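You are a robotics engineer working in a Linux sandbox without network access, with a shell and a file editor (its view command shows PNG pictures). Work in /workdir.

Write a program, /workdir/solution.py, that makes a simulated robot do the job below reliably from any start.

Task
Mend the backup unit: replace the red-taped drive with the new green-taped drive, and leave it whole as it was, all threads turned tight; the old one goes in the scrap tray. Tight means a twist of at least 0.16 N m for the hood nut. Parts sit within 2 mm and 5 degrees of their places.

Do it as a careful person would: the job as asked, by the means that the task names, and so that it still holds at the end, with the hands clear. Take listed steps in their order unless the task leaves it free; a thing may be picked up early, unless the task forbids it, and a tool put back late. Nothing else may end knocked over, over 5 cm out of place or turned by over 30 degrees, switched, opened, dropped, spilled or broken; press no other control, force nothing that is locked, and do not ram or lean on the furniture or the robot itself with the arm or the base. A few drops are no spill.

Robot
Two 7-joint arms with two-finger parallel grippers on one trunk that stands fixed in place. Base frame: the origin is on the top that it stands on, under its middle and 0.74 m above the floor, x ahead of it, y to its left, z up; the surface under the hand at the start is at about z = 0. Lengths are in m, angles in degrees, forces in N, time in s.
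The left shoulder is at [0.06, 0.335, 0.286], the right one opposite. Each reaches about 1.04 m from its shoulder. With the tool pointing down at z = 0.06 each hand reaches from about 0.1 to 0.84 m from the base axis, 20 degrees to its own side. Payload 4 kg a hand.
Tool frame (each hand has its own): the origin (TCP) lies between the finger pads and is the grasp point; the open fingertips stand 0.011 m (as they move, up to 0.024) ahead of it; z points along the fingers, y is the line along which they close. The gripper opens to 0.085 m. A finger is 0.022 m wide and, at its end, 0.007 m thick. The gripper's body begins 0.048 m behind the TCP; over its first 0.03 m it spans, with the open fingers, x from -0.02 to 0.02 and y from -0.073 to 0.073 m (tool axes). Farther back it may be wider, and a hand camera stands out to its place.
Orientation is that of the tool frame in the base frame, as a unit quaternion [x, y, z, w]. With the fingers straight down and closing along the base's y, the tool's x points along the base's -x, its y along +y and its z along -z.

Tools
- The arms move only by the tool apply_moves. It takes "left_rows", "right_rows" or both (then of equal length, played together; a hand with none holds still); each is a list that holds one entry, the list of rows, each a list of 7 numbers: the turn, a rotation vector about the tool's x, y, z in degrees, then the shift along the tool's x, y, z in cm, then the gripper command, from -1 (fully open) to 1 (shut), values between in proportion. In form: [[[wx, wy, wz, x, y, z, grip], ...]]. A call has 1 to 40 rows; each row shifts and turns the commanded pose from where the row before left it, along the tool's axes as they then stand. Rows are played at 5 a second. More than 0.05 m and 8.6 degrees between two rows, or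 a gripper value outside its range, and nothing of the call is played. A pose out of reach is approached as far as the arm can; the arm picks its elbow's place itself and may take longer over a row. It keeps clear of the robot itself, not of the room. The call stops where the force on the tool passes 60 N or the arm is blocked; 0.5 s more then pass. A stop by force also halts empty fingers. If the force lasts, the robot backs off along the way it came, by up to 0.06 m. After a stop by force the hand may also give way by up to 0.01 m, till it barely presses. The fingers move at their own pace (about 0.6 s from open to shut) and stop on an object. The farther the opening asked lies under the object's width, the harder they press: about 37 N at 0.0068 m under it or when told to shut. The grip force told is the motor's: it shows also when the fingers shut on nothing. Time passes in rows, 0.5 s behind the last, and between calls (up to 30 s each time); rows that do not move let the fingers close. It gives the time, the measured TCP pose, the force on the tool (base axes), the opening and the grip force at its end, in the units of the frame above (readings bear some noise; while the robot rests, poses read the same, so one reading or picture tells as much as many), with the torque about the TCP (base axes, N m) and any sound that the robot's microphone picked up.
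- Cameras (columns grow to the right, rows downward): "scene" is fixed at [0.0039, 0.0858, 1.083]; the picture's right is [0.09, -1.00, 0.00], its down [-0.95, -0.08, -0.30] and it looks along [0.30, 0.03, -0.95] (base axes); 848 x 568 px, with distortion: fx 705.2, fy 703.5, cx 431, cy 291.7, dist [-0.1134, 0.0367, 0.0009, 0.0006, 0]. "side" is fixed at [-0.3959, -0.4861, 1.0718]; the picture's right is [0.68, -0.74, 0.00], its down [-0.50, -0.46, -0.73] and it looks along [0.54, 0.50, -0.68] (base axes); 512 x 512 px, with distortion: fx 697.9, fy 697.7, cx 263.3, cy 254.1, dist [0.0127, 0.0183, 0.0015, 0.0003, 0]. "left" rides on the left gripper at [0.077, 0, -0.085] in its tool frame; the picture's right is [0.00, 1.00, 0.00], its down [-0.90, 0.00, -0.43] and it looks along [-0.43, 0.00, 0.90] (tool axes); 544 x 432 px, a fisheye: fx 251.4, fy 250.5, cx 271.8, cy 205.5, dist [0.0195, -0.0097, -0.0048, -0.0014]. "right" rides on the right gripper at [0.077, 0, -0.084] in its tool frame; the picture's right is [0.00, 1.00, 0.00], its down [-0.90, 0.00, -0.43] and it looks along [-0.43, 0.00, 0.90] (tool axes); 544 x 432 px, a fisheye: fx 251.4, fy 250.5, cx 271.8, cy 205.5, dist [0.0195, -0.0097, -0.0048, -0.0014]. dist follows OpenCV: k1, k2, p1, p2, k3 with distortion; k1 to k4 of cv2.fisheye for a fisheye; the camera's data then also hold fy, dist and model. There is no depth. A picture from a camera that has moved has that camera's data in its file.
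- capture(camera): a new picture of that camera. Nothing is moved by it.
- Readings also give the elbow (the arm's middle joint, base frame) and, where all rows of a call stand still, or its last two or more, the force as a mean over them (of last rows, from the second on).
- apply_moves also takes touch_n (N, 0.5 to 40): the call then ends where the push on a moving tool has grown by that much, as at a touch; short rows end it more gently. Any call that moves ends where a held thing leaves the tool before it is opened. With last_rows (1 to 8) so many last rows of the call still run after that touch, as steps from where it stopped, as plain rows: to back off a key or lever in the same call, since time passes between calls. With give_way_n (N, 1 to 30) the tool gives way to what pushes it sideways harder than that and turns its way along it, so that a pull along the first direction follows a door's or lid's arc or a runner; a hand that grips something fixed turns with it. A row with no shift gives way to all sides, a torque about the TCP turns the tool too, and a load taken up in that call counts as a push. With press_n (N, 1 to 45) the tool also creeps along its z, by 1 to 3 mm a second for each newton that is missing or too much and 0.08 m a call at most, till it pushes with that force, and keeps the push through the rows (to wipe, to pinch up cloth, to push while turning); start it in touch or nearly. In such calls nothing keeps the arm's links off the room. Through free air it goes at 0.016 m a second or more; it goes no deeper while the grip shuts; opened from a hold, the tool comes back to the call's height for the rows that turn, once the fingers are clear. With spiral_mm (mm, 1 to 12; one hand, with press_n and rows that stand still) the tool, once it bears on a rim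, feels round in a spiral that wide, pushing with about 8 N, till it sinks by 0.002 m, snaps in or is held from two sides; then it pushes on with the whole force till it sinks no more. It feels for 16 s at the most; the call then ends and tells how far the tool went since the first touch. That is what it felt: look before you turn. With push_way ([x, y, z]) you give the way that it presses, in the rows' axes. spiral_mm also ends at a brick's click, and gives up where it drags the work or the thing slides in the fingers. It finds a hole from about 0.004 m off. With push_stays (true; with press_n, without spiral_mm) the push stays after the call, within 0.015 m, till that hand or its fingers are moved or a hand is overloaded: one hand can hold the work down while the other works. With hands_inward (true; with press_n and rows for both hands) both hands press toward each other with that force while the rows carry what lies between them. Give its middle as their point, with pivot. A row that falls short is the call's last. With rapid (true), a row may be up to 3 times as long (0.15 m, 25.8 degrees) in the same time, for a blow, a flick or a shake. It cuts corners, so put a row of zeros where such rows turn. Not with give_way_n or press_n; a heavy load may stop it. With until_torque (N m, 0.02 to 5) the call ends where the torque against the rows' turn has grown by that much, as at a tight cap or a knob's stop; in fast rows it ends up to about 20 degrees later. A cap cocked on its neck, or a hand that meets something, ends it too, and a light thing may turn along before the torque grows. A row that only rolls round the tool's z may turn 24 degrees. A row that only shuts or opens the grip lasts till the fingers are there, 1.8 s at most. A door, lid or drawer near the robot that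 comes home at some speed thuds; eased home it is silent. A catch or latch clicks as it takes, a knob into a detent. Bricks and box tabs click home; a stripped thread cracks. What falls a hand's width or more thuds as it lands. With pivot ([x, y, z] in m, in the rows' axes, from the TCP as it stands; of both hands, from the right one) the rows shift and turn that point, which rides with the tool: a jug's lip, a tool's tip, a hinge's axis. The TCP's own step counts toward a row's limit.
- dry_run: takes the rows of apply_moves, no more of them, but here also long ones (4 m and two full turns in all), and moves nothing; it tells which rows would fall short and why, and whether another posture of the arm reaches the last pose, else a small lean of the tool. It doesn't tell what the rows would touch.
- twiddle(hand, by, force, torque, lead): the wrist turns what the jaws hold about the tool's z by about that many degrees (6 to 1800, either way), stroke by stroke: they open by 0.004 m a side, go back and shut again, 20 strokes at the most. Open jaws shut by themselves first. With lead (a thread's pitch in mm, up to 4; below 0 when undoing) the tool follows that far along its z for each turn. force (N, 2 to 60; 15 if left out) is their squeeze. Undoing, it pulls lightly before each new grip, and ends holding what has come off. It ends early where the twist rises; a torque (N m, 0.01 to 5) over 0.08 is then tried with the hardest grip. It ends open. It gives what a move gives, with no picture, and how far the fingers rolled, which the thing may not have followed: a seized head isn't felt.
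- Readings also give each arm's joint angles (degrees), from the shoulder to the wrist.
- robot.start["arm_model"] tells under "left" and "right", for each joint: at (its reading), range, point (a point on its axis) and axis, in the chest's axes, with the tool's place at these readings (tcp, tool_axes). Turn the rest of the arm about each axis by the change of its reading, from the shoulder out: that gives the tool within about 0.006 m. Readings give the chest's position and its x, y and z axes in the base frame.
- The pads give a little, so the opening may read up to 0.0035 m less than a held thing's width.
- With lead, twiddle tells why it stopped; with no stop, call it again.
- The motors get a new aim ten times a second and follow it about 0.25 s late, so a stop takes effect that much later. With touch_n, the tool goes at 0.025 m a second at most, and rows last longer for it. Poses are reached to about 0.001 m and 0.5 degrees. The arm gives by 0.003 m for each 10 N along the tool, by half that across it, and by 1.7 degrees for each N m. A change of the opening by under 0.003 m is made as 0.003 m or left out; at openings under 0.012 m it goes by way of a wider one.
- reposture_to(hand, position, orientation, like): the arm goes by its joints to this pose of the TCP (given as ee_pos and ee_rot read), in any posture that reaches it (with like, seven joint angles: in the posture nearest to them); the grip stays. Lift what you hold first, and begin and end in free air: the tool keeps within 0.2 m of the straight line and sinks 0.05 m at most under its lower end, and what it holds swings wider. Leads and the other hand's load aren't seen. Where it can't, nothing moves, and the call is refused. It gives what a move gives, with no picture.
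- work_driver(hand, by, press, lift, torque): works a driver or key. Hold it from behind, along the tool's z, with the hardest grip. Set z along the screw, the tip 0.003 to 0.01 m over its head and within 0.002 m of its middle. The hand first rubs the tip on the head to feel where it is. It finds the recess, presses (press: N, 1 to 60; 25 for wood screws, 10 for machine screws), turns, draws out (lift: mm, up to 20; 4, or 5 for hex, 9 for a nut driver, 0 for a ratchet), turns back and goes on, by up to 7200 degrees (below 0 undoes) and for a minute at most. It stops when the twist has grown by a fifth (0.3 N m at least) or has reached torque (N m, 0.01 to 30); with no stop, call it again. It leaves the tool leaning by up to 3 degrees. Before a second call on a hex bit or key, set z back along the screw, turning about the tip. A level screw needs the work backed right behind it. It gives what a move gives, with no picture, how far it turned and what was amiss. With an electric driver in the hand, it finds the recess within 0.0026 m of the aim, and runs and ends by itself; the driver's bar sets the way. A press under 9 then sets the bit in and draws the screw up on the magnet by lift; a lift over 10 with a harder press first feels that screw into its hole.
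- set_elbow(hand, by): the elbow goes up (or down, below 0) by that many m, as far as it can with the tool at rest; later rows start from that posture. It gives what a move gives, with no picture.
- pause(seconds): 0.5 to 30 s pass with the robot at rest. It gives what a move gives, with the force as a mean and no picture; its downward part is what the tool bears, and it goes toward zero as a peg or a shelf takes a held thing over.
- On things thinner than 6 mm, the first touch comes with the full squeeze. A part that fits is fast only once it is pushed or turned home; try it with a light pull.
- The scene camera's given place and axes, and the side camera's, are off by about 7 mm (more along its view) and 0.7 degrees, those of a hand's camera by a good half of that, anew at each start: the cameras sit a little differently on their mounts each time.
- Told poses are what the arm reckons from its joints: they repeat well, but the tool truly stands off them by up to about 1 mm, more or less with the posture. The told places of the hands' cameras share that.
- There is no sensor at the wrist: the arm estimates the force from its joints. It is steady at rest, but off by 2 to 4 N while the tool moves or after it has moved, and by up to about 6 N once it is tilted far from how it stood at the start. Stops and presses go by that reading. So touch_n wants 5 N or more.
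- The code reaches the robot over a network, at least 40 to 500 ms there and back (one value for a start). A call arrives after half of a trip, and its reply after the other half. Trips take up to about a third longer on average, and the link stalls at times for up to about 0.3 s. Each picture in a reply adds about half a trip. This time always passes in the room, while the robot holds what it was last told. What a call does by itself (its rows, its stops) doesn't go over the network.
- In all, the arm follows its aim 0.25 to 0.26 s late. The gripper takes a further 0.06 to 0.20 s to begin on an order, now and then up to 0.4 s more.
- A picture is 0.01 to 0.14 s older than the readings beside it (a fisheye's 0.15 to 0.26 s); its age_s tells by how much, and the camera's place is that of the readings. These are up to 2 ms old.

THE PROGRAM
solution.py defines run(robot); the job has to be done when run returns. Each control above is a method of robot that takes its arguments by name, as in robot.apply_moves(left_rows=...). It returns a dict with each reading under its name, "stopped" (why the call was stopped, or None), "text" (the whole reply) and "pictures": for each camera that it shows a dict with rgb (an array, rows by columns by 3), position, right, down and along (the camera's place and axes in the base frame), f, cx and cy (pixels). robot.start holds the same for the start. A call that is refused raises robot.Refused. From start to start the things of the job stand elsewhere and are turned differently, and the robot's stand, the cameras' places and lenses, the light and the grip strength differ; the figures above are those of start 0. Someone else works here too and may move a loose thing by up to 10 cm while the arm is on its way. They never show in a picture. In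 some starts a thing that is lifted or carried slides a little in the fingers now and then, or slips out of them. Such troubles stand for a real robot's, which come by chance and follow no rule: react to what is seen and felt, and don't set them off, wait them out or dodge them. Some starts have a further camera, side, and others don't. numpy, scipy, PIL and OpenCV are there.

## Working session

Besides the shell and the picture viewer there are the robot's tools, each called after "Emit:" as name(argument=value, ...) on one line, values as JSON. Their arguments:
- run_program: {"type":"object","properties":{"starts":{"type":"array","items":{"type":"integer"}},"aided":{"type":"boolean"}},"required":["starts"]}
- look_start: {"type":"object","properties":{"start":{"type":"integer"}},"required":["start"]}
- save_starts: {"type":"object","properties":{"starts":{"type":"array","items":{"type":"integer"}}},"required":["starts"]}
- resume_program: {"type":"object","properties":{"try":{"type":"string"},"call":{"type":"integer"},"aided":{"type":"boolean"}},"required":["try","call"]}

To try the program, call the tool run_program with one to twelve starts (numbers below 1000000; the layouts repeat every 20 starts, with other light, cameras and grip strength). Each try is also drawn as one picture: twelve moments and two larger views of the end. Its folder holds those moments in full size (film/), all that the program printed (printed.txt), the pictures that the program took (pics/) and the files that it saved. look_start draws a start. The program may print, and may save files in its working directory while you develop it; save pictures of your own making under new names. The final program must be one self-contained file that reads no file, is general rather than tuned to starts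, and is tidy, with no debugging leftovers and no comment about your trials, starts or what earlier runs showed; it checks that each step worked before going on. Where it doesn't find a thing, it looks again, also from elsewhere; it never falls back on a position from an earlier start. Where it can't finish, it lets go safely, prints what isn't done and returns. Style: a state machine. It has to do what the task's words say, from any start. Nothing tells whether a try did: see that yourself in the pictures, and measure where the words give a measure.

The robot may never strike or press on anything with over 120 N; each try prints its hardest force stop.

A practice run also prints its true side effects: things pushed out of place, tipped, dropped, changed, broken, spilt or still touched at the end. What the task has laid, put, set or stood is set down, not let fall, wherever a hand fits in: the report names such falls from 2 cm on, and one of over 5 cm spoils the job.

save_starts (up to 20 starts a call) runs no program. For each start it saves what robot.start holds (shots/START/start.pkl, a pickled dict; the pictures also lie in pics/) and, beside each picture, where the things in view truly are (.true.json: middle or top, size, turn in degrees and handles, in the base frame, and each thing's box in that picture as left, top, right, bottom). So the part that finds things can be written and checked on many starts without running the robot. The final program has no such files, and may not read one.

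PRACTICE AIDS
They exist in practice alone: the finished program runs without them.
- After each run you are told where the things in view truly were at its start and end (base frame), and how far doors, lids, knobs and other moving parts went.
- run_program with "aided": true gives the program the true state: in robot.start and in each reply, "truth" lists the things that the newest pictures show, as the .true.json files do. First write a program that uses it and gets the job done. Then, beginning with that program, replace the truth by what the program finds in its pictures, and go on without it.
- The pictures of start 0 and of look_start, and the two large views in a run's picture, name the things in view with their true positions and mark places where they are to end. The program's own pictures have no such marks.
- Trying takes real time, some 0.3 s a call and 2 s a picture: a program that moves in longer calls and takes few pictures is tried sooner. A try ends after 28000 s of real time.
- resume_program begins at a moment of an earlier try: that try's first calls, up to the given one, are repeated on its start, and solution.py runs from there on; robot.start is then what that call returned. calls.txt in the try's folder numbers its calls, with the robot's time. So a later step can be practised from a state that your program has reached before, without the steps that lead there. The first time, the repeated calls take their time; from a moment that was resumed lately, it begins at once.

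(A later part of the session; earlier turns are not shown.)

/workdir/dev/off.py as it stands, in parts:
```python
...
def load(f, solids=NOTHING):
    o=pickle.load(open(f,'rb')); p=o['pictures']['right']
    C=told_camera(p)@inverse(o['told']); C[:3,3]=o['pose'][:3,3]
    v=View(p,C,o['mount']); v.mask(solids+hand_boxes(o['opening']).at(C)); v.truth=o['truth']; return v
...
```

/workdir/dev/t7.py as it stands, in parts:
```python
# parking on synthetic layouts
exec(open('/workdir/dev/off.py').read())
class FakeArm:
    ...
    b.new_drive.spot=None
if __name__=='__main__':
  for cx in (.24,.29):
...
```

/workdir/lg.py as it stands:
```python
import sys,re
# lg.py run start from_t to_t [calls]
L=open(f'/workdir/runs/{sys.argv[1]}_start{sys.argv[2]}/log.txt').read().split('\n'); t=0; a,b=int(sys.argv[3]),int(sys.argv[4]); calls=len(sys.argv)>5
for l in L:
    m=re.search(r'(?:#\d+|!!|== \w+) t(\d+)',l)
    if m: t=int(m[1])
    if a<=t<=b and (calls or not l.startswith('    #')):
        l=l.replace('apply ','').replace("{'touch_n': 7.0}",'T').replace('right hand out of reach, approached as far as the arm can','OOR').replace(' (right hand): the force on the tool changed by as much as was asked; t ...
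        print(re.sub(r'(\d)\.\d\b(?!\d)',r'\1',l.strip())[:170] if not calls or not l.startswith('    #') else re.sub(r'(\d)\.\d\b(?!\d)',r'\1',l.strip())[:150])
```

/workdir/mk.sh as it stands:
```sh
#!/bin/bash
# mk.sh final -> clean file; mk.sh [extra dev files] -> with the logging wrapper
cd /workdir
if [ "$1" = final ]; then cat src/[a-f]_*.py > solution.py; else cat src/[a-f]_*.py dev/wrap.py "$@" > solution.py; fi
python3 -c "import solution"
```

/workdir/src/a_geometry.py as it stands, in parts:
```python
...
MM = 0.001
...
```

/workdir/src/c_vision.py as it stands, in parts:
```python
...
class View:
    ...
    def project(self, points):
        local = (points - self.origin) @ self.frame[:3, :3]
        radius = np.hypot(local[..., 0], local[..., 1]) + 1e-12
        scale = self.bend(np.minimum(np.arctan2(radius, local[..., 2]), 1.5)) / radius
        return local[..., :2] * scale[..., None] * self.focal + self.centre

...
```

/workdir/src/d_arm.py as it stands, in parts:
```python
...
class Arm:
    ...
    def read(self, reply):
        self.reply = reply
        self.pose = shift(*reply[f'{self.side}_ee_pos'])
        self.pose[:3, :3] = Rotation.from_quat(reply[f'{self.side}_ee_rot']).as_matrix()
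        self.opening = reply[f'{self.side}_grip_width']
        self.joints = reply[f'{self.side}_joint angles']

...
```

View /workdir/runs/024_start102/film.png

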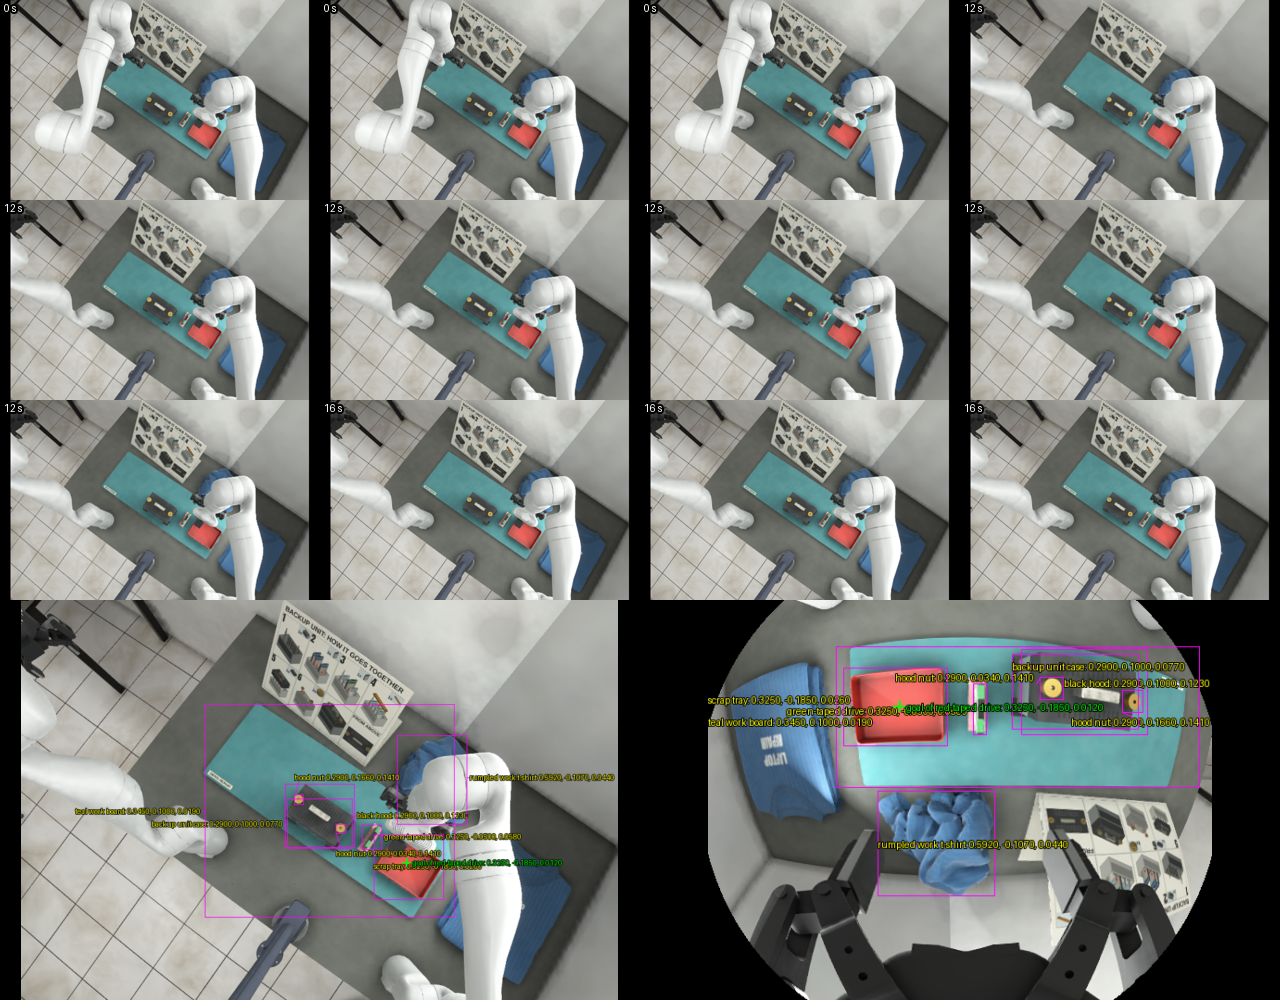

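```bash
cd /workdir && ./mk.sh
```

```text
(no output)
```

Emit:
run_program(starts=[112,113,114,115,116,117,118,119,120,121,126,127])

```text
start 112: the program ran to its end; ended at 1478 s after 448 calls; force stops 0; side effects: none; picture: runs/025_start112/film.png
truly, at the start (base frame, m): black hood middle [0.24, 0.15, 0.123], turned -90.0 degrees; green-taped drive middle [0.275, 0.0, 0.058], turned -90.0 degrees; hood nut middle [0.24, 0.216, 0.141], turned -90.0 degrees; hood nut middle [0.24, 0.084, 0.141], turned -90.0 degrees; scrap top [0.275, -0.135, 0.012], turned -90.0 degrees; rumpled work t-shirt middle [0.542, -0.057, 0.044], its own corners (two of the hem, then the upper outer ends) [[0.448, -0.065, 0.003], [0.552, -0.039, 0.002], [0.461, -0.186, 0.012], [0.473, 0.002, 0.001]], the middle of its top edge [0.652, -0.089, 0.005], 12% lying open; scrap tray middle [0.275, -0.135, 0.026], turned -90.0 degrees; backup unit case middle [0.24, 0.15, 0.077], turned -90.0 degrees; teal work board middle [0.295, 0.15, 0.019], turned -90.0 degrees; drive leaflet middle [0.572, 0.268, 0.133], turned -88.0 degrees
truly, at the end (base frame, m): black hood middle [0.241, 0.15, 0.123], turned -90.0 degrees; green-taped drive middle [0.24, 0.135, 0.07], turned -90.0 degrees; hood nut middle [0.24, 0.216, 0.141], turned -125.0 degrees; hood nut middle [0.24, 0.084, 0.141], turned 119.0 degrees; red-taped drive middle [0.275, -0.127, 0.017], turned -81.0 degrees; scrap top [0.275, -0.135, 0.012], turned -90.0 degrees; scrap tray middle [0.275, -0.135, 0.026], turned -90.0 degrees; rumpled work t-shirt middle [0.542, -0.057, 0.044], its own corners (two of the hem, then the upper outer ends) [[0.448, -0.065, 0.003], [0.552, -0.039, 0.002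], [0.461, -0.186, 0.012], [0.473, 0.002, 0.001]], the middle of its top edge [0.652, -0.089, 0.005], 12% lying open; backup unit case middle [0.24, 0.15, 0.077], turned -90.0 degrees; teal work board middle [0.295, 0.15, 0.019], turned -90.0 degrees; folded work t-shirt middle [0.344, -0.439, 0.029], turned -89.0 degrees; folded work t-shirt middle [0.361, -0.434, 0.009], turned -91.0 degrees
t1478 The backup unit is mended.

start 113: the program ran to its end; ended at 1452 s after 457 calls; force stops 0; side effects: none; picture: runs/025_start113/film.png
truly, at the start (base frame, m): black hood middle [0.29, 0.2, 0.123], turned -90.0 degrees; green-taped drive middle [0.325, 0.05, 0.058], turned -90.0 degrees; hood nut middle [0.29, 0.266, 0.141], turned -90.0 degrees; hood nut middle [0.29, 0.134, 0.141], turned -90.0 degrees; scrap top [0.325, -0.085, 0.012], turned -90.0 degrees; scrap tray middle [0.325, -0.085, 0.026], turned -90.0 degrees; backup unit case middle [0.29, 0.2, 0.077], turned -90.0 degrees; teal work board middle [0.345, 0.2, 0.019], turned -90.0 degrees; rumpled work t-shirt middle [0.592, -0.007, 0.044], its own corners (two of the hem, then the upper outer ends) [[0.498, -0.015, 0.003], [0.602, 0.011, 0.002], [0.511, -0.136, 0.012], [0.523, 0.052, 0.001]], the middle of its top edge [0.702, -0.039, 0.005], 12% lying open; drive leaflet middle [0.63, 0.403, 0.133], turned -91.0 degrees
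truly, at the end (base frame, m): black hood middle [0.29, 0.2, 0.123], turned -90.0 degrees; green-taped drive middle [0.29, 0.185, 0.07], turned -90.0 degrees; hood nut middle [0.29, 0.266, 0.141], turned -143.0 degrees; hood nut middle [0.29, 0.134, 0.141], turned 106.0 degrees; red-taped drive middle [0.325, -0.095, 0.017], turned 69.0 degrees; scrap top [0.325, -0.085, 0.012], turned -90.0 degrees; scrap tray middle [0.325, -0.085, 0.026], turned -90.0 degrees; rumpled work t-shirt middle [0.592, -0.007, 0.044], its own corners (two of the hem, then the upper outer ends) [[0.498, -0.015, 0.003], [0.602, 0.011, 0.002], [0.511, -0.136, 0.012], [0.523, 0.052, 0.001]], the middle of its top edge [0.702, -0.039, 0.005], 12% lying open; backup unit case middle [0.29, 0.2, 0.077], turned -90.0 degrees; folded work t-shirt middle [0.394, -0.389, 0.029], turned -89.0 degrees; folded work t-shirt middle [0.411, -0.384, 0.009], turned -91.0 degrees; teal work board middle [0.345, 0.2, 0.019], turned -90.0 degrees
t833 fit hood: the part slipped out of the fingers
t1452 The backup unit is mended.

start 114: the program ran to its end; ended at 1555 s after 448 calls; force stops 0; side effects: none; picture: runs/025_start114/film.png
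truly, at the start (base frame, m): black hood middle [0.24, 0.05, 0.123], turned -90.0 degrees; green-taped drive middle [0.275, -0.1, 0.058], turned -90.0 degrees; hood nut middle [0.24, 0.116, 0.141], turned -90.0 degrees; hood nut middle [0.24, -0.016, 0.141], turned -90.0 degrees; scrap top [0.275, -0.235, 0.012], turned -90.0 degrees; backup unit case middle [0.24, 0.05, 0.077], turned -90.0 degrees; drive leaflet middle [0.582, 0.214, 0.133], turned -89.0 degrees; teal work board middle [0.295, 0.05, 0.019], turned -90.0 degrees; scrap tray middle [0.275, -0.235, 0.026], turned -90.0 degrees; rumpled work t-shirt middle [0.542, -0.157, 0.044], its own corners (two of the hem, then the upper outer ends) [[0.448, -0.165, 0.003], [0.552, -0.139, 0.002], [0.461, -0.286, 0.012], [0.473, -0.098, 0.001]], the middle of its top edge [0.652, -0.189, 0.005], 12% lying open
truly, at the end (base frame, m): black hood middle [0.24, 0.05, 0.123], turned -90.0 degrees; green-taped drive middle [0.24, 0.035, 0.07], turned -90.0 degrees; hood nut middle [0.24, 0.116, 0.141], turned -129.0 degrees; hood nut middle [0.24, -0.016, 0.141], turned -129.0 degrees; red-taped drive middle [0.274, -0.228, 0.017], turned -80.0 degrees; scrap top [0.275, -0.235, 0.012], turned -90.0 degrees; scrap tray middle [0.275, -0.235, 0.026], turned -90.0 degrees; rumpled work t-shirt middle [0.542, -0.157, 0.044], its own corners (two of the hem, then the upper outer ends) [[0.448, -0.165, 0.003], [0.552, -0.139, 0.002], [0.461, -0.286, 0.012], [0.473, -0.098, 0.001]], the middle of its top edge [0.652, -0.189, 0.005], 12% lying open; backup unit case middle [0.24, 0.05, 0.077], turned -90.0 degrees; teal work board middle [0.295, 0.05, 0.019], turned -90.0 degrees; folded work t-shirt middle [0.344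, -0.539, 0.029], turned -89.0 degrees; folded work t-shirt middle [0.361, -0.534, 0.009], turned -91.0 degrees
t1555 The backup unit is mended.

start 115: the program ran to its end; ended at 1435 s after 451 calls; force stops 0; side effects: none; picture: runs/025_start115/film.png
truly, at the start (base frame, m): black hood middle [0.24, 0.1, 0.123], turned -90.0 degrees; green-taped drive middle [0.275, -0.05, 0.058], turned -90.0 degrees; hood nut middle [0.24, 0.166, 0.141], turned -90.0 degrees; hood nut middle [0.24, 0.034, 0.141], turned -90.0 degrees; scrap top [0.275, -0.185, 0.012], turned -90.0 degrees; rumpled work t-shirt middle [0.542, -0.107, 0.044], its own corners (two of the hem, then the upper outer ends) [[0.448, -0.115, 0.003], [0.552, -0.089, 0.002], [0.461, -0.236, 0.012], [0.473, -0.048, 0.001]], the middle of its top edge [0.652, -0.139, 0.005], 12% lying open; scrap tray middle [0.275, -0.185, 0.026], turned -90.0 degrees; backup unit case middle [0.24, 0.1, 0.077], turned -90.0 degrees; teal work board middle [0.295, 0.1, 0.019], turned -90.0 degrees; drive leaflet middle [0.565, 0.214, 0.133], turned -86.0 degrees
truly, at the end (base frame, m): black hood middle [0.24, 0.1, 0.123], turned -90.0 degrees; green-taped drive middle [0.24, 0.085, 0.07], turned -90.0 degrees; hood nut middle [0.24, 0.166, 0.141], turned -128.0 degrees; hood nut middle [0.24, 0.034, 0.141], turned -118.0 degrees; red-taped drive middle [0.275, -0.174, 0.017], turned -81.0 degrees; scrap top [0.275, -0.185, 0.012], turned -90.0 degrees; scrap tray middle [0.275, -0.185, 0.026], turned -90.0 degrees; rumpled work t-shirt middle [0.542, -0.107, 0.044], its own corners (two of the hem, then the upper outer ends) [[0.448, -0.115, 0.003], [0.552, -0.089, 0.002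], [0.461, -0.236, 0.012], [0.473, -0.048, 0.001]], the middle of its top edge [0.652, -0.139, 0.005], 12% lying open; backup unit case middle [0.24, 0.1, 0.077], turned -90.0 degrees; teal work board middle [0.295, 0.1, 0.019], turned -90.0 degrees; folded work t-shirt middle [0.344, -0.489, 0.029], turned -89.0 degrees; folded work t-shirt middle [0.361, -0.484, 0.009], turned -91.0 degrees
t1435 The backup unit is mended.

start 116: the program ran to its end; ended at 1461 s after 432 calls; force stops 0; side effects: none; picture: runs/025_start116/film.png
truly, at the start (base frame, m): black hood middle [0.29, 0.15, 0.123], turned -90.0 degrees; green-taped drive middle [0.325, 0.0, 0.058], turned -90.0 degrees; hood nut middle [0.29, 0.216, 0.141], turned -90.0 degrees; hood nut middle [0.29, 0.084, 0.141], turned -90.0 degrees; scrap top [0.325, -0.135, 0.012], turned -90.0 degrees; scrap tray middle [0.325, -0.135, 0.026], turned -90.0 degrees; backup unit case middle [0.29, 0.15, 0.077], turned -90.0 degrees; rumpled work t-shirt middle [0.592, -0.057, 0.044], its own corners (two of the hem, then the upper outer ends) [[0.498, -0.065, 0.003], [0.602, -0.039, 0.002], [0.511, -0.186, 0.012], [0.523, 0.002, 0.001]], the middle of its top edge [0.702, -0.089, 0.005], 12% lying open; teal work board middle [0.345, 0.15, 0.019], turned -90.0 degrees; drive leaflet middle [0.62, 0.321, 0.133], turned -89.0 degrees
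truly, at the end (base frame, m): black hood middle [0.291, 0.15, 0.123], turned -90.0 degrees; green-taped drive middle [0.29, 0.135, 0.07], turned -90.0 degrees; hood nut middle [0.29, 0.216, 0.141], turned -133.0 degrees; hood nut middle [0.29, 0.084, 0.141], turned 126.0 degrees; red-taped drive middle [0.325, -0.146, 0.017], turned 69.0 degrees; scrap top [0.325, -0.135, 0.012], turned -90.0 degrees; scrap tray middle [0.325, -0.135, 0.026], turned -90.0 degrees; rumpled work t-shirt middle [0.592, -0.057, 0.044], its own corners (two of the hem, then the upper outer ends) [[0.498, -0.065, 0.003], [0.602, -0.039, 0.002], [0.511, -0.186, 0.012], [0.523, 0.002, 0.001]], the middle of its top edge [0.702, -0.089, 0.005], 12% lying open; folded work t-shirt middle [0.394, -0.439, 0.029], turned -89.0 degrees; backup unit case middle [0.29, 0.15, 0.077], turned -90.0 degrees; folded work t-shirt middle [0.411, -0.434, 0.009], turned -91.0 degrees; teal work board middle [0.345, 0.15, 0.019], turned -90.0 degrees
t1461 The backup unit is mended.

start 117: the program ran to its end; ended at 1514 s after 439 calls; force stops 0; side effects: none; picture: runs/025_start117/film.png
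truly, at the start (base frame, m): black hood middle [0.29, 0.1, 0.123], turned -90.0 degrees; green-taped drive middle [0.325, -0.05, 0.058], turned -90.0 degrees; hood nut middle [0.29, 0.166, 0.141], turned -90.0 degrees; hood nut middle [0.29, 0.034, 0.141], turned -90.0 degrees; scrap top [0.325, -0.185, 0.012], turned -90.0 degrees; backup unit case middle [0.29, 0.1, 0.077], turned -90.0 degrees; teal work board middle [0.345, 0.1, 0.019], turned -90.0 degrees; scrap tray middle [0.325, -0.185, 0.026], turned -90.0 degrees; rumpled work t-shirt middle [0.592, -0.107, 0.044], its own corners (two of the hem, then the upper outer ends) [[0.498, -0.115, 0.003], [0.602, -0.089, 0.002], [0.511, -0.236, 0.012], [0.523, -0.048, 0.001]], the middle of its top edge [0.702, -0.139, 0.005], 12% lying open; drive leaflet middle [0.615, 0.338, 0.133], turned -87.0 degrees
truly, at the end (base frame, m): black hood middle [0.29, 0.1, 0.123], turned -90.0 degrees; green-taped drive middle [0.29, 0.085, 0.07], turned -90.0 degrees; hood nut middle [0.29, 0.166, 0.141], turned -126.0 degrees; hood nut middle [0.29, 0.034, 0.141], turned -55.0 degrees; red-taped drive middle [0.325, -0.195, 0.017], turned 68.0 degrees; scrap top [0.325, -0.185, 0.012], turned -90.0 degrees; scrap tray middle [0.325, -0.185, 0.026], turned -90.0 degrees; rumpled work t-shirt middle [0.592, -0.107, 0.044], its own corners (two of the hem, then the upper outer ends) [[0.498, -0.115, 0.003], [0.602, -0.089, 0.002], [0.511, -0.236, 0.012], [0.523, -0.048, 0.001]], the middle of its top edge [0.702, -0.139, 0.005], 12% lying open; backup unit case middle [0.29, 0.1, 0.077], turned -90.0 degrees; folded work t-shirt middle [0.394, -0.489, 0.029], turned -89.0 degrees; folded work t-shirt middle [0.411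, -0.484, 0.009], turned -91.0 degrees; teal work board middle [0.345, 0.1, 0.019], turned -90.0 degrees
t1514 The backup unit is mended.

start 118: the program ran to its end; ended at 1513 s after 437 calls; force stops 0; side effects: none; picture: runs/025_start118/film.png
truly, at the start (base frame, m): black hood middle [0.29, 0.15, 0.123], turned -90.0 degrees; green-taped drive middle [0.325, 0.0, 0.058], turned -90.0 degrees; hood nut middle [0.29, 0.216, 0.141], turned -90.0 degrees; hood nut middle [0.29, 0.084, 0.141], turned -90.0 degrees; scrap top [0.288, -0.092, 0.012], turned 9.0 degrees; backup unit case middle [0.29, 0.15, 0.077], turned -90.0 degrees; teal work board middle [0.345, 0.15, 0.019], turned -90.0 degrees; scrap tray middle [0.288, -0.092, 0.026], turned 9.0 degrees; rumpled work t-shirt middle [0.592, -0.057, 0.044], its own corners (two of the hem, then the upper outer ends) [[0.498, -0.065, 0.003], [0.602, -0.039, 0.002], [0.511, -0.186, 0.012], [0.523, 0.002, 0.001]], the middle of its top edge [0.702, -0.089, 0.005], 12% lying open; drive leaflet middle [0.617, 0.304, 0.133], turned -87.0 degrees
truly, at the end (base frame, m): black hood middle [0.289, 0.15, 0.123], turned -90.0 degrees; green-taped drive middle [0.29, 0.134, 0.07], turned -90.0 degrees; hood nut middle [0.29, 0.215, 0.141], turned -153.0 degrees; hood nut middle [0.29, 0.083, 0.141], turned -126.0 degrees; red-taped drive middle [0.276, -0.092, 0.017], turned -17.0 degrees; scrap top [0.288, -0.092, 0.012], turned 9.0 degrees; scrap tray middle [0.288, -0.092, 0.026], turned 9.0 degrees; backup unit case middle [0.29, 0.149, 0.077], turned -90.0 degrees; teal work board middle [0.345, 0.15, 0.019], turned -90.0 degrees; rumpled work t-shirt middle [0.592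, -0.057, 0.044], its own corners (two of the hem, then the upper outer ends) [[0.498, -0.065, 0.003], [0.602, -0.039, 0.002], [0.511, -0.186, 0.012], [0.523, 0.002, 0.001]], the middle of its top edge [0.702, -0.089, 0.005], 12% lying open
t1513 The backup unit is mended.

start 119: the program ran to its end; ended at 1501 s after 465 calls; force stops 0; side effects: none; picture: runs/025_start119/film.png
truly, at the start (base frame, m): black hood middle [0.29, 0.1, 0.123], turned -90.0 degrees; green-taped drive middle [0.325, -0.05, 0.058], turned -90.0 degrees; hood nut middle [0.29, 0.166, 0.141], turned -90.0 degrees; hood nut middle [0.29, 0.034, 0.141], turned -90.0 degrees; scrap top [0.325, -0.185, 0.012], turned -90.0 degrees; rumpled work t-shirt middle [0.592, -0.107, 0.044], its own corners (two of the hem, then the upper outer ends) [[0.498, -0.115, 0.003], [0.602, -0.089, 0.002], [0.511, -0.236, 0.012], [0.523, -0.048, 0.001]], the middle of its top edge [0.702, -0.139, 0.005], 12% lying open; backup unit case middle [0.29, 0.1, 0.077], turned -90.0 degrees; scrap tray middle [0.325, -0.185, 0.026], turned -90.0 degrees; teal work board middle [0.345, 0.1, 0.019], turned -90.0 degrees; drive leaflet middle [0.617, 0.274, 0.133], turned -86.0 degrees
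truly, at the end (base frame, m): black hood middle [0.29, 0.1, 0.123], turned -90.0 degrees; green-taped drive middle [0.29, 0.085, 0.07], turned -90.0 degrees; hood nut middle [0.29, 0.166, 0.141], turned -121.0 degrees; hood nut middle [0.29, 0.034, 0.141], turned 127.0 degrees; red-taped drive middle [0.325, -0.19, 0.017], turned 67.0 degrees; scrap top [0.325, -0.185, 0.012], turned -90.0 degrees; scrap tray middle [0.325, -0.185, 0.026], turned -90.0 degrees; rumpled work t-shirt middle [0.592, -0.107, 0.044], its own corners (two of the hem, then the upper outer ends) [[0.498, -0.115, 0.003], [0.602, -0.089, 0.002], [0.511, -0.236, 0.012], [0.523, -0.048, 0.001]], the middle of its top edge [0.702, -0.139, 0.005], 12% lying open; backup unit case middle [0.29, 0.1, 0.077], turned -90.0 degrees; folded work t-shirt middle [0.394, -0.489, 0.029], turned -89.0 degrees; teal work board middle [0.345, 0.1, 0.019], turned -90.0 degrees; folded work t-shirt middle [0.411, -0.484, 0.009], turned -91.0 degrees
t761 fit new drive: the part slipped out of the fingers
t1500 The backup unit is mended.

start 120: the program ran to its end; ended at 1496 s after 460 calls; force stops 0; side effects: none; picture: runs/025_start120/film.png
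truly, at the start (base frame, m): black hood middle [0.29, 0.15, 0.123], turned -90.0 degrees; green-taped drive middle [0.325, 0.0, 0.058], turned -90.0 degrees; hood nut middle [0.29, 0.216, 0.141], turned -90.0 degrees; hood nut middle [0.29, 0.084, 0.141], turned -90.0 degrees; scrap top [0.325, -0.135, 0.012], turned -90.0 degrees; backup unit case middle [0.29, 0.15, 0.077], turned -90.0 degrees; teal work board middle [0.345, 0.15, 0.019], turned -90.0 degrees; drive leaflet middle [0.624, 0.362, 0.133], turned -93.0 degrees; scrap tray middle [0.325, -0.135, 0.026], turned -90.0 degrees; rumpled work t-shirt middle [0.592, -0.057, 0.044], its own corners (two of the hem, then the upper outer ends) [[0.498, -0.065, 0.003], [0.602, -0.039, 0.002], [0.511, -0.186, 0.012], [0.523, 0.002, 0.001]], the middle of its top edge [0.702, -0.089, 0.005], 12% lying open
truly, at the end (base frame, m): black hood middle [0.29, 0.15, 0.123], turned -90.0 degrees; green-taped drive middle [0.29, 0.135, 0.07], turned -90.0 degrees; hood nut middle [0.29, 0.216, 0.141], turned -121.0 degrees; hood nut middle [0.29, 0.084, 0.141], turned 95.0 degrees; red-taped drive middle [0.325, -0.144, 0.017], turned 68.0 degrees; scrap top [0.325, -0.135, 0.012], turned -90.0 degrees; scrap tray middle [0.325, -0.135, 0.026], turned -90.0 degrees; rumpled work t-shirt middle [0.592, -0.057, 0.044], its own corners (two of the hem, then the upper outer ends) [[0.498, -0.065, 0.003], [0.602, -0.039, 0.002], [0.511, -0.186, 0.012], [0.523, 0.002, 0.001]], the middle of its top edge [0.702, -0.089, 0.005], 12% lying open; backup unit case middle [0.29, 0.15, 0.077], turned -90.0 degrees; folded work t-shirt middle [0.394, -0.439, 0.029], turned -89.0 degrees; folded work t-shirt middle [0.411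, -0.434, 0.009], turned -91.0 degrees; teal work board middle [0.345, 0.15, 0.019], turned -90.0 degrees
t1147 fit right nut: the right hood nut has been moved
t1496 The backup unit is mended.

start 121: the program ran to its end; ended at 1449 s after 447 calls; force stops 0; side effects: none; picture: runs/025_start121/film.png
truly, at the start (base frame, m): black hood middle [0.29, 0.2, 0.123], turned -90.0 degrees; green-taped drive middle [0.325, 0.05, 0.058], turned -90.0 degrees; hood nut middle [0.29, 0.266, 0.141], turned -90.0 degrees; hood nut middle [0.29, 0.134, 0.141], turned -90.0 degrees; scrap top [0.325, -0.085, 0.012], turned -90.0 degrees; drive leaflet middle [0.6, 0.445, 0.133], turned -89.0 degrees; scrap tray middle [0.325, -0.085, 0.026], turned -90.0 degrees; backup unit case middle [0.29, 0.2, 0.077], turned -90.0 degrees; teal work board middle [0.345, 0.2, 0.019], turned -90.0 degrees; rumpled work t-shirt middle [0.592, -0.007, 0.044], its own corners (two of the hem, then the upper outer ends) [[0.498, -0.015, 0.003], [0.602, 0.011, 0.002], [0.511, -0.136, 0.012], [0.523, 0.052, 0.001]], the middle of its top edge [0.702, -0.039, 0.005], 12% lying open
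truly, at the end (base frame, m): black hood middle [0.289, 0.2, 0.123], turned -90.0 degrees; green-taped drive middle [0.29, 0.185, 0.07], turned -90.0 degrees; hood nut middle [0.29, 0.266, 0.141], turned -134.0 degrees; hood nut middle [0.29, 0.134, 0.141], turned 128.0 degrees; red-taped drive middle [0.326, -0.094, 0.017], turned 69.0 degrees; scrap top [0.325, -0.085, 0.012], turned -90.0 degrees; scrap tray middle [0.325, -0.085, 0.026], turned -90.0 degrees; rumpled work t-shirt middle [0.592, -0.007, 0.044], its own corners (two of the hem, then the upper outer ends) [[0.498, -0.015, 0.003], [0.602, 0.011, 0.002], [0.511, -0.136, 0.012], [0.523, 0.052, 0.001]], the middle of its top edge [0.702, -0.039, 0.005], 12% lying open; backup unit case middle [0.29, 0.2, 0.077], turned -90.0 degrees; folded work t-shirt middle [0.394, -0.389, 0.029], turned -89.0 degrees; folded work t-shirt middle [0.411, -0.384, 0.009], turned -91.0 degrees; teal work board middle [0.345, 0.2, 0.019], turned -90.0 degrees
t1449 The backup unit is mended.

start 126: the program ran to its end; ended at 1477 s after 439 calls; force stops 0; side effects: none; picture: runs/025_start126/film.png
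truly, at the start (base frame, m): black hood middle [0.24, 0.15, 0.123], turned -90.0 degrees; green-taped drive middle [0.275, 0.0, 0.058], turned -90.0 degrees; hood nut middle [0.24, 0.216, 0.141], turned -90.0 degrees; hood nut middle [0.24, 0.084, 0.141], turned -90.0 degrees; scrap top [0.275, -0.135, 0.012], turned -90.0 degrees; rumpled work t-shirt middle [0.542, -0.057, 0.044], its own corners (two of the hem, then the upper outer ends) [[0.448, -0.065, 0.003], [0.552, -0.039, 0.002], [0.461, -0.186, 0.012], [0.473, 0.002, 0.001]], the middle of its top edge [0.652, -0.089, 0.005], 12% lying open; scrap tray middle [0.275, -0.135, 0.026], turned -90.0 degrees; backup unit case middle [0.24, 0.15, 0.077], turned -90.0 degrees; drive leaflet middle [0.565, 0.335, 0.133], turned -94.0 degrees; teal work board middle [0.295, 0.15, 0.019], turned -90.0 degrees
truly, at the end (base frame, m): black hood middle [0.24, 0.151, 0.123], turned -90.0 degrees; green-taped drive middle [0.24, 0.135, 0.07], turned -90.0 degrees; hood nut middle [0.24, 0.216, 0.141], turned -121.0 degrees; hood nut middle [0.24, 0.084, 0.141], turned 118.0 degrees; red-taped drive middle [0.276, -0.125, 0.017], turned -82.0 degrees; scrap top [0.275, -0.135, 0.012], turned -90.0 degrees; scrap tray middle [0.275, -0.135, 0.026], turned -90.0 degrees; rumpled work t-shirt middle [0.542, -0.057, 0.044], its own corners (two of the hem, then the upper outer ends) [[0.448, -0.065, 0.003], [0.552, -0.039, 0.002], [0.461, -0.186, 0.012], [0.473, 0.002, 0.001]], the middle of its top edge [0.652, -0.089, 0.005], 12% lying open; backup unit case middle [0.24, 0.15, 0.077], turned -90.0 degrees; teal work board middle [0.295, 0.15, 0.019], turned -90.0 degrees; folded work t-shirt middle [0.344,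 -0.439, 0.029], turned -89.0 degrees; folded work t-shirt middle [0.361, -0.434, 0.009], turned -91.0 degrees
t1476 The backup unit is mended.

start 127: the program ran to its end; ended at 4142 s after 687 calls; force stops 0; side effects: none; picture: runs/025_start127/film.png
truly, at the start (base frame, m): black hood middle [0.29, 0.0, 0.123], turned -90.0 degrees; green-taped drive middle [0.325, -0.15, 0.058], turned -90.0 degrees; hood nut middle [0.29, 0.066, 0.141], turned -90.0 degrees; hood nut middle [0.29, -0.066, 0.141], turned -90.0 degrees; scrap top [0.325, -0.285, 0.012], turned -90.0 degrees; scrap tray middle [0.325, -0.285, 0.026], turned -90.0 degrees; rumpled work t-shirt middle [0.592, -0.207, 0.044], its own corners (two of the hem, then the upper outer ends) [[0.498, -0.215, 0.003], [0.602, -0.189, 0.002], [0.511, -0.336, 0.012], [0.523, -0.148, 0.001]], the middle of its top edge [0.702, -0.239, 0.005], 12% lying open; backup unit case middle [0.29, 0.0, 0.077], turned -90.0 degrees; teal work board middle [0.345, 0.0, 0.019], turned -90.0 degrees; drive leaflet middle [0.627, 0.183, 0.133], turned -90.0 degrees
truly, at the end (base frame, m): black hood middle [0.29, -0.001, 0.123], turned -90.0 degrees; green-taped drive middle [0.29, -0.016, 0.07], turned -90.0 degrees; hood nut middle [0.289, 0.065, 0.141], turned 113.0 degrees; hood nut middle [0.446, -0.116, 0.016], turned -92.0 degrees; red-taped drive middle [0.325, -0.294, 0.017], turned 69.0 degrees; scrap top [0.325, -0.286, 0.012], turned -90.0 degrees; backup unit case middle [0.29, -0.001, 0.077], turned -90.0 degrees; teal work board middle [0.345, 0.0, 0.019], turned -90.0 degrees; drive leaflet middle [0.627, 0.183, 0.133], turned -90.0 degrees; scrap tray middle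 [0.325, -0.286, 0.026], turned -90.0 degrees
t584 remove left nut: the part slipped out of the fingers
t1386 fit left nut: the left hood nut is not tight
t1776 fit left nut: the left hood nut is not tight
t2170 fit left nut: the left hood nut is not tight
t2560 fit left nut: the left hood nut is not tight
t2956 fit left nut: the left hood nut is not tight
t3352 fit left nut: the left hood nut is not tight
t3744 fit left nut: the left hood nut is not tight
t4140 fit left nut: the left hood nut is not tight
t4142 Not done: fit left nut, fit right nut, check result
```

```bash
cd /workdir; grep "twidd" runs/025_start127/log.txt | sed -n '8,40p' | sed "s/'force': 37, //; s/'lead': [-0-9.]*//" | cut -c1-250; echo; grep "twidd" runs/025_start126/log.txt | tail -7 | sed "s/'force': 37, //; s/'lead': [-0-9.]*//" | cut -c1-250
```

```text
    #108 t578 twidd {'by': -720, 'torque': 0.6, } p=(289.8 64.9 169.7) w=22.4/45 F=(-1 -1 0) j7=169 fingers rolled: -180.0 | stopped: it has come off its thread and is still held
    #403 t1058 twidd {'by': 720, 'torque': 0.19, } p=(290.0 64.8 160.8) w=34.0/0 F=(-1 -0 -1) j7=-132 fingers rolled: 720.0
    #405 t1120 twidd {'by': 720, 'torque': 0.19, } p=(290.1 65.0 161.9) w=33.2/0 F=(-1 -0 -1) j7=-131 fingers rolled: 720.0
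    #410 t1185 twidd {'by': 720, 'torque': 0.19, } p=(290.8 64.4 161.9) w=33.2/0 F=(-1 -1 -1) j7=-132 fingers rolled: 720.0
    #413 t1248 twidd {'by': 720, 'torque': 0.19, } p=(289.6 65.8 162.2) w=34.0/0 F=(0 -0 -1) j7=-132 fingers rolled: 720.0
    #418 t1312 twidd {'by': 720, 'torque': 0.19, } p=(290.5 65.6 161.6) w=32.0/0 F=(-0 -1 -1) j7=-132 fingers rolled: 720.0
    #420 t1375 twidd {'by': 720, 'torque': 0.19, } p=(290.8 64.7 161.9) w=32.0/0 F=(-1 -1 -0) j7=-132 fingers rolled: 720.0
    #439 t1453 twidd {'by': 720, 'torque': 0.19, } p=(289.5 65.2 160.9) w=32.0/0 F=(0 -1 -1) j7=-132 fingers rolled: 720.0
    #443 t1516 twidd {'by': 720, 'torque': 0.19, } p=(289.8 64.8 162.0) w=32.0/0 F=(-1 -1 -2) j7=-132 fingers rolled: 720.0
    #445 t1578 twidd {'by': 720, 'torque': 0.19, } p=(289.6 64.3 161.1) w=32.0/0 F=(-0 -1 -1) j7=-132 fingers rolled: 720.0
    #447 t1640 twidd {'by': 720, 'torque': 0.19, } p=(290.3 65.2 161.8) w=32.0/0 F=(1 -1 -1) j7=-132 fingers rolled: 720.0
    #449 t1702 twidd {'by': 720, 'torque': 0.19, } p=(290.1 65.2 161.6) w=32.0/0 F=(-1 -0 -0) j7=-132 fingers rolled: 720.0
    #453 t1766 twidd {'by': 720, 'torque': 0.19, } p=(289.4 65.0 161.1) w=32.0/0 F=(-1 -0 -0) j7=-132 fingers rolled: 720.0
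    #469 t1840 twidd {'by': 720, 'torque': 0.19, } p=(289.9 65.5 161.5) w=32.0/0 F=(-1 -1 -1) j7=-132 fingers rolled: 720.0
    #474 t1905 twidd {'by': 720, 'torque': 0.19, } p=(289.4 65.4 161.6) w=32.0/0 F=(0 -1 -0) j7=-132 fingers rolled: 720.0
    #476 t1967 twidd {'by': 720, 'torque': 0.19, } p=(289.5 64.9 161.9) w=32.0/0 F=(-1 -1 0) j7=-132 fingers rolled: 720.0
    #480 t2031 twidd {'by': 720, 'torque': 0.19, } p=(289.2 64.6 161.7) w=32.0/0 F=(-1 0 1) j7=-132 fingers rolled: 720.0
    #484 t2095 twidd {'by': 720, 'torque': 0.19, } p=(289.0 64.9 160.9) w=32.0/0 F=(0 -2 0) j7=-133 fingers rolled: 720.0
    #489 t2159 twidd {'by': 720, 'torque': 0.19, } p=(289.5 64.4 162.0) w=32.0/0 F=(-1 -0 -1) j7=-132 fingers rolled: 720.0
    #506 t2235 twidd {'by': 720, 'torque': 0.19, } p=(289.0 64.6 161.7) w=32.0/0 F=(0 0 -1) j7=-132 fingers rolled: 720.0
    #509 t2298 twidd {'by': 720, 'torque': 0.19, } p=(288.9 63.7 161.0) w=32.0/0 F=(-0 -0 -1) j7=-132 fingers rolled: 720.0
    #511 t2360 twidd {'by': 720, 'torque': 0.19, } p=(289.5 64.8 162.1) w=32.0/0 F=(-0 0 -0) j7=-132 fingers rolled: 720.0
    #513 t2423 twidd {'by': 720, 'torque': 0.19, } p=(289.5 63.9 161.2) w=32.0/0 F=(-0 -1 -2) j7=-131 fingers rolled: 720.0
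    #518 t2488 twidd {'by': 720, 'torque': 0.19, } p=(289.0 64.4 162.8) w=32.0/0 F=(-0 -1 0) j7=-132 fingers rolled: 720.0
    #520 t2550 twidd {'by': 720, 'torque': 0.19, } p=(288.7 64.9 161.3) w=32.0/0 F=(-1 1 -1) j7=-132 fingers rolled: 720.0
    #541 t2628 twidd {'by': 720, 'torque': 0.19, } p=(288.7 64.4 161.3) w=32.0/0 F=(0 -1 -0) j7=-132 fingers rolled: 720.0
    #543 t2690 twidd {'by': 720, 'torque': 0.19, } p=(289.7 64.8 162.0) w=32.0/0 F=(0 1 -1) j7=-132 fingers rolled: 720.0
    #546 t2752 twidd {'by': 720, 'torque': 0.19, } p=(289.2 65.1 162.5) w=32.0/0 F=(-1 0 -2) j7=-132 fingers rolled: 720.0
    #551 t2816 twidd {'by': 720, 'torque': 0.19, } p=(289.2 64.2 162.0) w=32.0/0 F=(-0 0 -2) j7=-132 fingers rolled: 720.0
    #556 t2881 twidd {'by': 720, 'torque': 0.19, } p=(288.8 64.7 162.3) w=32.0/0 F=(-1 0 -1) j7=-132 fingers rolled: 720.0
    #561 t2945 twidd {'by': 720, 'torque': 0.19, } p=(290.1 65.5 162.2) w=32.0/0 F=(0 0 0) j7=-132 fingers rolled: 720.0
    #577 t3020 twidd {'by': 720, 'torque': 0.19, } p=(288.9 64.0 161.7) w=32.0/0 F=(-1 1 -0) j7=-132 fingers rolled: 720.0
    #582 t3084 twidd {'by': 720, 'torque': 0.19, } p=(289.4 63.9 161.7) w=32.0/0 F=(-1 -1 0) j7=-132 fingers rolled: 720.0

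    #359 t1166 twidd {'by': 90, 'torque': 0.19, } p=(240.2 215.8 161.4) w=32.0/0 F=(4 -2 0) j7=-39 fingers rolled: 1.0 | stopped: the twist at the wrist rose to the torque asked for
    #405 t1275 twidd {'by': 720, 'torque': 0.19, } p=(239.9 84.0 160.2) w=32.0/0 F=(3 -2 0) j7=-145 fingers rolled: 720.0
    #407 t1336 twidd {'by': 720, 'torque': 0.19, } p=(239.9 83.4 160.1) w=32.0/0 F=(3 -2 0) j7=-144 fingers rolled: 720.0
    #410 t1398 twidd {'by': 720, 'torque': 0.19, } p=(239.8 83.8 160.3) w=32.0/0 F=(4 -1 0) j7=-145 fingers rolled: 720.0
    #415 t1424 twidd {'by': 720, 'torque': 0.19, } p=(239.9 84.0 161.5) w=32.0/0 F=(3 -2 -1) j7=-15 fingers rolled: 21.0 | stopped: the twist at the wrist rose to the torque asked for
    #420 t1440 twidd {'by': 45, 'torque': 0.3, } p=(239.9 83.8 161.3) w=32.0/0 F=(4 -2 -0) j7=-22 fingers rolled: 1.0 | stopped: the twist at the wrist rose to the torque asked for
    #423 t1454 twidd {'by': 90, 'torque': 0.19, } p=(240.3 84.0 161.2) w=32.0/0 F=(3 -2 -0) j7=-24 fingers rolled: 1.0 | stopped: the twist at the wrist rose to the torque asked for
```

```bash
cd /workdir && python3 lg.py 025 127 500 700 | cut -c1-170; python3 lg.py 025 127 955 1000 c | cut -c1-170;  python3 lg.py 025 127 1376 1395 | cut -c1-170; echo; for s in 112 113 114 115 116 117 118 119 120 121 126; do echo -n "$s: "; grep "twidd {'by': [0-9]" runs/025_start$s/log.txt | sed "s/.*'by': \([0-9]*\).*p=([-0-9.]* [-0-9.]* \([0-9.]*\)).*rolled: \([-0-9]*\)[.0-9]*\( | stopped: \(.\{22\}\)\)\?.*/\1:\3@\2\5/; s/the twist at the wrist/T/" | tr '\n' ' '; echo; done
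```

```text
gauge p30 q=0.89 in hand (-0 -0 -26 h0 l0) (289 65 143 h-90 l0)
!! t584 remove left nut: the part slipped out of the fingers
== RECOVER t584 #113
SEARCH p30 left hood nut q=0.89
cands p31 [((302 141 8 h135 l0), 0.62), ((302 141 8 h-77 l0), 0), ((302 141 8 h-167 l0), 0)]
cands p33 [((293 144 19 h-9 l89), 0.68), ((293 143 19 h-5 l89), 0.65), ((303 142 7 h135 l0), 0.57)]
searched p33 left hood nut (293 144 19 h-9 l89)
== REMOVE_LEFT_NUT t599 #120
SEARCH p35 left hood nut q=0.00
cands p36 [((304 142 8 h43 l0), 0.61), ((304 142 8 h45 l0), 0.59), ((304 142 8 h-150 l0), 0.58)]
cands p38 [((293 143 19 h-4 l89), 0.63), ((293 144 19 h-8 l89), 0.61), ((302 142 7 h42 l0), 0.55)]
searched p38 left hood nut (293 143 19 h-4 l89)
find p38 left hood nut q=0.51 (293 143 19 h-4 l89)
== REMOVE_HOOD t617 #130
find p40 hood q=0.83 (289 -0 86 h90 l0)
take hood 0 (289 -0 160 h90 l179)
there p41 hood q=0.96 True (289 -0 86 h90 l0)
gauge p42 q=0.82 in hand (0 -0 -74 h-0 l0) (289 0 86 h90 l0)
gauge p43 q=0.70 in hand (0 -0 -75 h-0 l0) (413 -3 37 h90 l0)
find p45 hood q=0.79 (413 -4 7 h90 l0)
== REMOVE_BAR t646 #153
find p47 retaining bar q=0.99 (289 -0 120 h90 l0)
take retaining bar 2 (289 -25 145 h90 l179)
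there p48 retaining bar q=1.00 True (289 -0 120 h90 l0)
gauge p49 q=0.95 in hand (25 -0 -25 h0 l0) (289 -0 120 h90 l0)
gauge p50 q=0.94 in hand (24 -0 -25 h0 l0) (293 188 37 h0 l0)
find p52 retaining bar q=0.99 (292 188 7 h0 l0)
== SCRAP_OLD_DRIVE t679 #176
find p54 scrap tray q=0.94 (323 -284 7 h-89 l0)
unit (289 -0 0 h90 l0) q=0.84
SEARCH p56 red q=0.84
cands p57 [((289 -15 20 h90 l0), 0.96), ((289 -15 20 h90 l0), 0.96), ((289 -15 20 h90 l0), 0.96)]
#360 t957  p=(241 69 175) w=84/0 F=(-0 -1 -1) j7=16
#362 t960  p=(240 158 119) w=84/0 F=(-0 -1 -1) j7=13
find p108 left hood nut q=0.81 (235 163 7 h-179 l0)
take left hood nut 0 (235 163 34 h-14 l180)
#366 t965  p=(234 163 79) w=36/0 F=(-1 -1 0) j7=-75
there p109 left hood nut q=0.75 True (235 163 7 h-179 l0)
#368 t968 T p=(235 163 34) w=36/0 F=(0 0 -1) j7=-75
#369 t969  p=(234 164 34) w=36/0 F=(-0 -1 -0) j7=-74
#370 t970  p=(235 164 34) w=36/0 F=(0 -1 -0) j7=-74
#371 t970  p=(235 163 34) w=36/0 F=(-0 -1 -0) j7=-74
#372 t971  p=(235 163 34) w=36/0 F=(-0 -1 -0) j7=-74
#373 t972  p=(235 163 34) w=22/45 F=(-0 -1 -1) j7=-74
gauge p110 q=0.51 in hand (2 -0 -26 h-0 l0) (237 163 7 h-14 l0)
#375 t974  p=(234 164 48) w=22/44 F=(0 -0 -2) j7=-75
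#376 t979  p=(289 62 192) w=22/45 F=(-2 0 -2) j7=26
gauge p111 q=0.51 in hand (2 -0 -26 h0 l0) (289 64 165 h89 l0)
#378 t980 T p=(288 62 175) w=22/45 F=(-1 -1 -1) j7=26
#379 t981  p=(289 62 175) w=22/45 F=(-0 -0 -1) j7=25
#380 t982  p=(289 62 175) w=22/45 F=(-0 -1 -1) j7=25
#381 t983  p=(289 63 174) w=22/45 F=(-0 -2 -1) j7=26
#382 t984  p=(289 63 174) w=22/45 F=(-1 -2 -1) j7=26
#383 t985 T p=(289 63 170) w=22/45 F=(-1 -2 1) j7=28 stopped in row 5 TOUCH on the rows line, as far along as the tool got
gauge p112 q=0.53 in hand (2 -0 -27 h0 l0) (289 65 143 h90 l0)
#385 t988 {press_n: 10, spiral_mm: 4} p=(289 65 159) w=22/45 F=(-1 0 1) j7=27 the right tool went since the first touch: [-0.0002, 0.0015, -0.0116] | 
#386 t990 T p=(289 65 159) w=22/45 F=(-1 -0 0) j7=27 stopped in row 2 TOUCH on the rows line, as far along as the tool got
gauge p113 q=0.57 in hand (1 -0 -27 h0 l1) (289 67 132 h90 l0)
#388 t991  p=(289 65 158) w=36/0 F=(-1 -1 -0) j7=27
#389 t992  p=(289 63 204) w=36/0 F=(0 1 -1) j7=28
#390 t994  p=(289 -27 222) w=85/0 F=(-1 -0 -1) j7=34
#392 t997  p=(288 62 222) w=85/0 F=(-1 -2 -1) j7=26
find p115 left hood nut q=0.86 (289 65 129 h90 l0)
#394 t999  p=(289 65 206) w=35/0 F=(0 -1 -1) j7=26
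find p117 left hood nut q=0.90 (290 65 130 h90 l0)
!! t1386 fit left nut: the left hood nut is not tight
== RECOVER t1386 #426
== FIT_LEFT_NUT t1387 #427
find p119 left hood nut q=0.88 (290 65 129 h90 l0)

112: 720:720@160.5 720:720@161.0 720:720@159.2 720:2@161.4T 45:45@161.7 90:12@160.6T 720:720@160.9 720:720@160.4 720:720@161.9 720:11@162.1T 45:10@162.1T 90:2@161.6T 
113: 720:720@160.9 720:720@159.6 720:720@159.6 720:12@161.6T 45:2@161.3T 90:2@161.3T 720:720@159.7 720:720@159.8 720:720@159.5 720:46@161.4T 45:1@162.1T 90:1@161.0T 
114: 720:720@160.8 720:720@159.5 720:720@159.9 720:2@162.3T 45:45@161.7 90:1@161.4T 720:720@160.1 720:720@160.2 720:720@160.0 720:11@161.3T 45:45@161.5 90:2@161.2T 
115: 720:720@160.4 720:720@161.1 720:720@159.6 720:2@161.9T 45:45@160.6 90:2@161.8T 720:720@159.5 720:720@159.9 720:720@160.8 720:11@162.1T 45:45@161.5 90:1@161.2T 
116: 720:720@160.5 720:720@161.0 720:720@160.0 720:2@161.9T 45:2@161.2T 90:1@161.1T 720:720@160.1 720:720@160.9 720:720@160.5 720:11@161.1T 45:2@162.2T 90:2@161.4T 
117: 720:720@159.6 720:720@160.5 720:720@159.6 720:2@161.2T 45:1@161.6T 90:12@162.0T 720:720@160.8 720:720@159.7 720:720@159.4 720:11@161.7T 45:1@161.5T 90:1@161.8T 
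118: 720:720@161.1 720:720@161.0 720:720@160.9 720:11@161.2T 45:1@161.9T 90:2@161.8T 720:720@160.3 720:720@161.6 720:720@160.9 720:43@162.0T 45:16@162.6T 90:2@161.4T 
119: 720:720@161.0 720:720@159.6 720:720@161.0 720:22@162.2T 45:2@161.8T 90:1@160.7T 720:720@159.8 720:720@160.1 720:720@160.2 720:12@161.2T 45:1@161.0T 90:2@161.9T 
120: 720:720@160.7 720:720@159.4 720:720@160.8 720:12@161.9T 45:19@162.0T 90:1@161.7T 720:720@158.7 720:720@159.9 720:720@161.1 720:12@161.5T 45:1@161.5T 90:37@161.1T 
121: 720:720@160.9 720:720@160.3 720:720@160.9 720:2@161.7T 45:2@161.9T 90:1@161.6T 720:720@160.3 720:720@160.1 720:720@160.5 720:11@161.4T 45:2@161.4T 90:2@162.1T 
126: 720:720@160.2 720:720@159.8 720:720@160.2 720:23@161.8T 45:2@161.5T 90:1@161.4T 720:720@160.2 720:720@160.1 720:720@160.3 720:21@161.5T 45:1@161.3T 90:1@161.2T 
```

```bash
cd /workdir && cat > dev/t11.py <<'E'
exec(open('/workdir/dev/off.py').read())
def crop(f,p,r=34,k=5):
    v=load(f); c=np.rint(v.project(np.array([p])*MM)[0]).astype(int)
    im=cv2.copyMakeBorder(v.picture['rgb'][:,:,::-1],r,r,r,r,0)[c[1]:c[1]+2*r,c[0]:c[0]+2*r]
    im=cv2.resize(im,None,fx=k,fy=k,interpolation=cv2.INTER_CUBIC); cv2.putText(im,f[-8:-4],(4,16),0,.6,(255,255,255),1); return im
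if __name__=='__main__':
  R='runs/025_start127/p%03d.pkl'
  rows=[[crop(R%n,(235,163,16)) for n in (107,108,109,110)],[crop(R%n,p) for n,p in ((33,(298,143,16)),(37,(298,143,16)),(114,(290,65,145)),(115,(290,65,145)))],
   [crop(R%n,p) for n,p in ((26,(446,-116,16)),(27,(446,-116,16)),(28,(290,66,145)),(29,(290,66,145)))]]
  cv2.imwrite('a.png',np.vstack([np.hstack(r) for r in rows]))
E
python3 dev/t11.py; python3 lg.py 025 127 700 960 | grep -i -A3 "nut" | cut -c1-170 | head -30
```

```text
== FIT_LEFT_NUT t879 #320
SEARCH p97 left hood nut q=0.00
cands p98 [((302 142 8 h-37 l0), 0.65), ((302 142 8 h-127 l0), 0.65), ((302 142 8 h52 l0), 0.65)]
cands p100 [((293 144 19 h-8 l89), 0.65), ((293 143 19 h-3 l89), 0.61), ((302 142 7 h132 l0), 0)]
searched p100 left hood nut (293 144 19 h-8 l89)
find p100 left hood nut q=0.58 (293 144 19 h-8 l89)
DRAG left hood nut
SEARCH p100 left hood nut q=0.58
cands p101 [((304 158 8 h-56 l0), 0.64), ((304 158 8 h123 l0), 0.64), ((304 158 8 h-146 l0), 0.64)]
cands p103 [((294 161 19 h-10 l89), 0.62), ((294 160 19 h-3 l89), 0.61), ((304 159 7 h-51 l0), 0.58)]
searched p103 left hood nut (294 161 19 h-10 l89)
find p103 left hood nut q=0.58 (294 161 19 h-10 l89)
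take left hood nut 4 (320 157 34 h170 l135)
there p104 left hood nut q=0.58 True (294 161 19 h-10 l89)
gauge p105 q=0.00 in hand (8 -0 -29 h-180 l45) (294 161 19 h174 l90)
gauge p106 q=0.00 in hand (8 -0 -29 h-180 l45) (237 163 38 h-179 l0)
find p108 left hood nut q=0.81 (235 163 7 h-179 l0)
take left hood nut 0 (235 163 34 h-14 l180)
```

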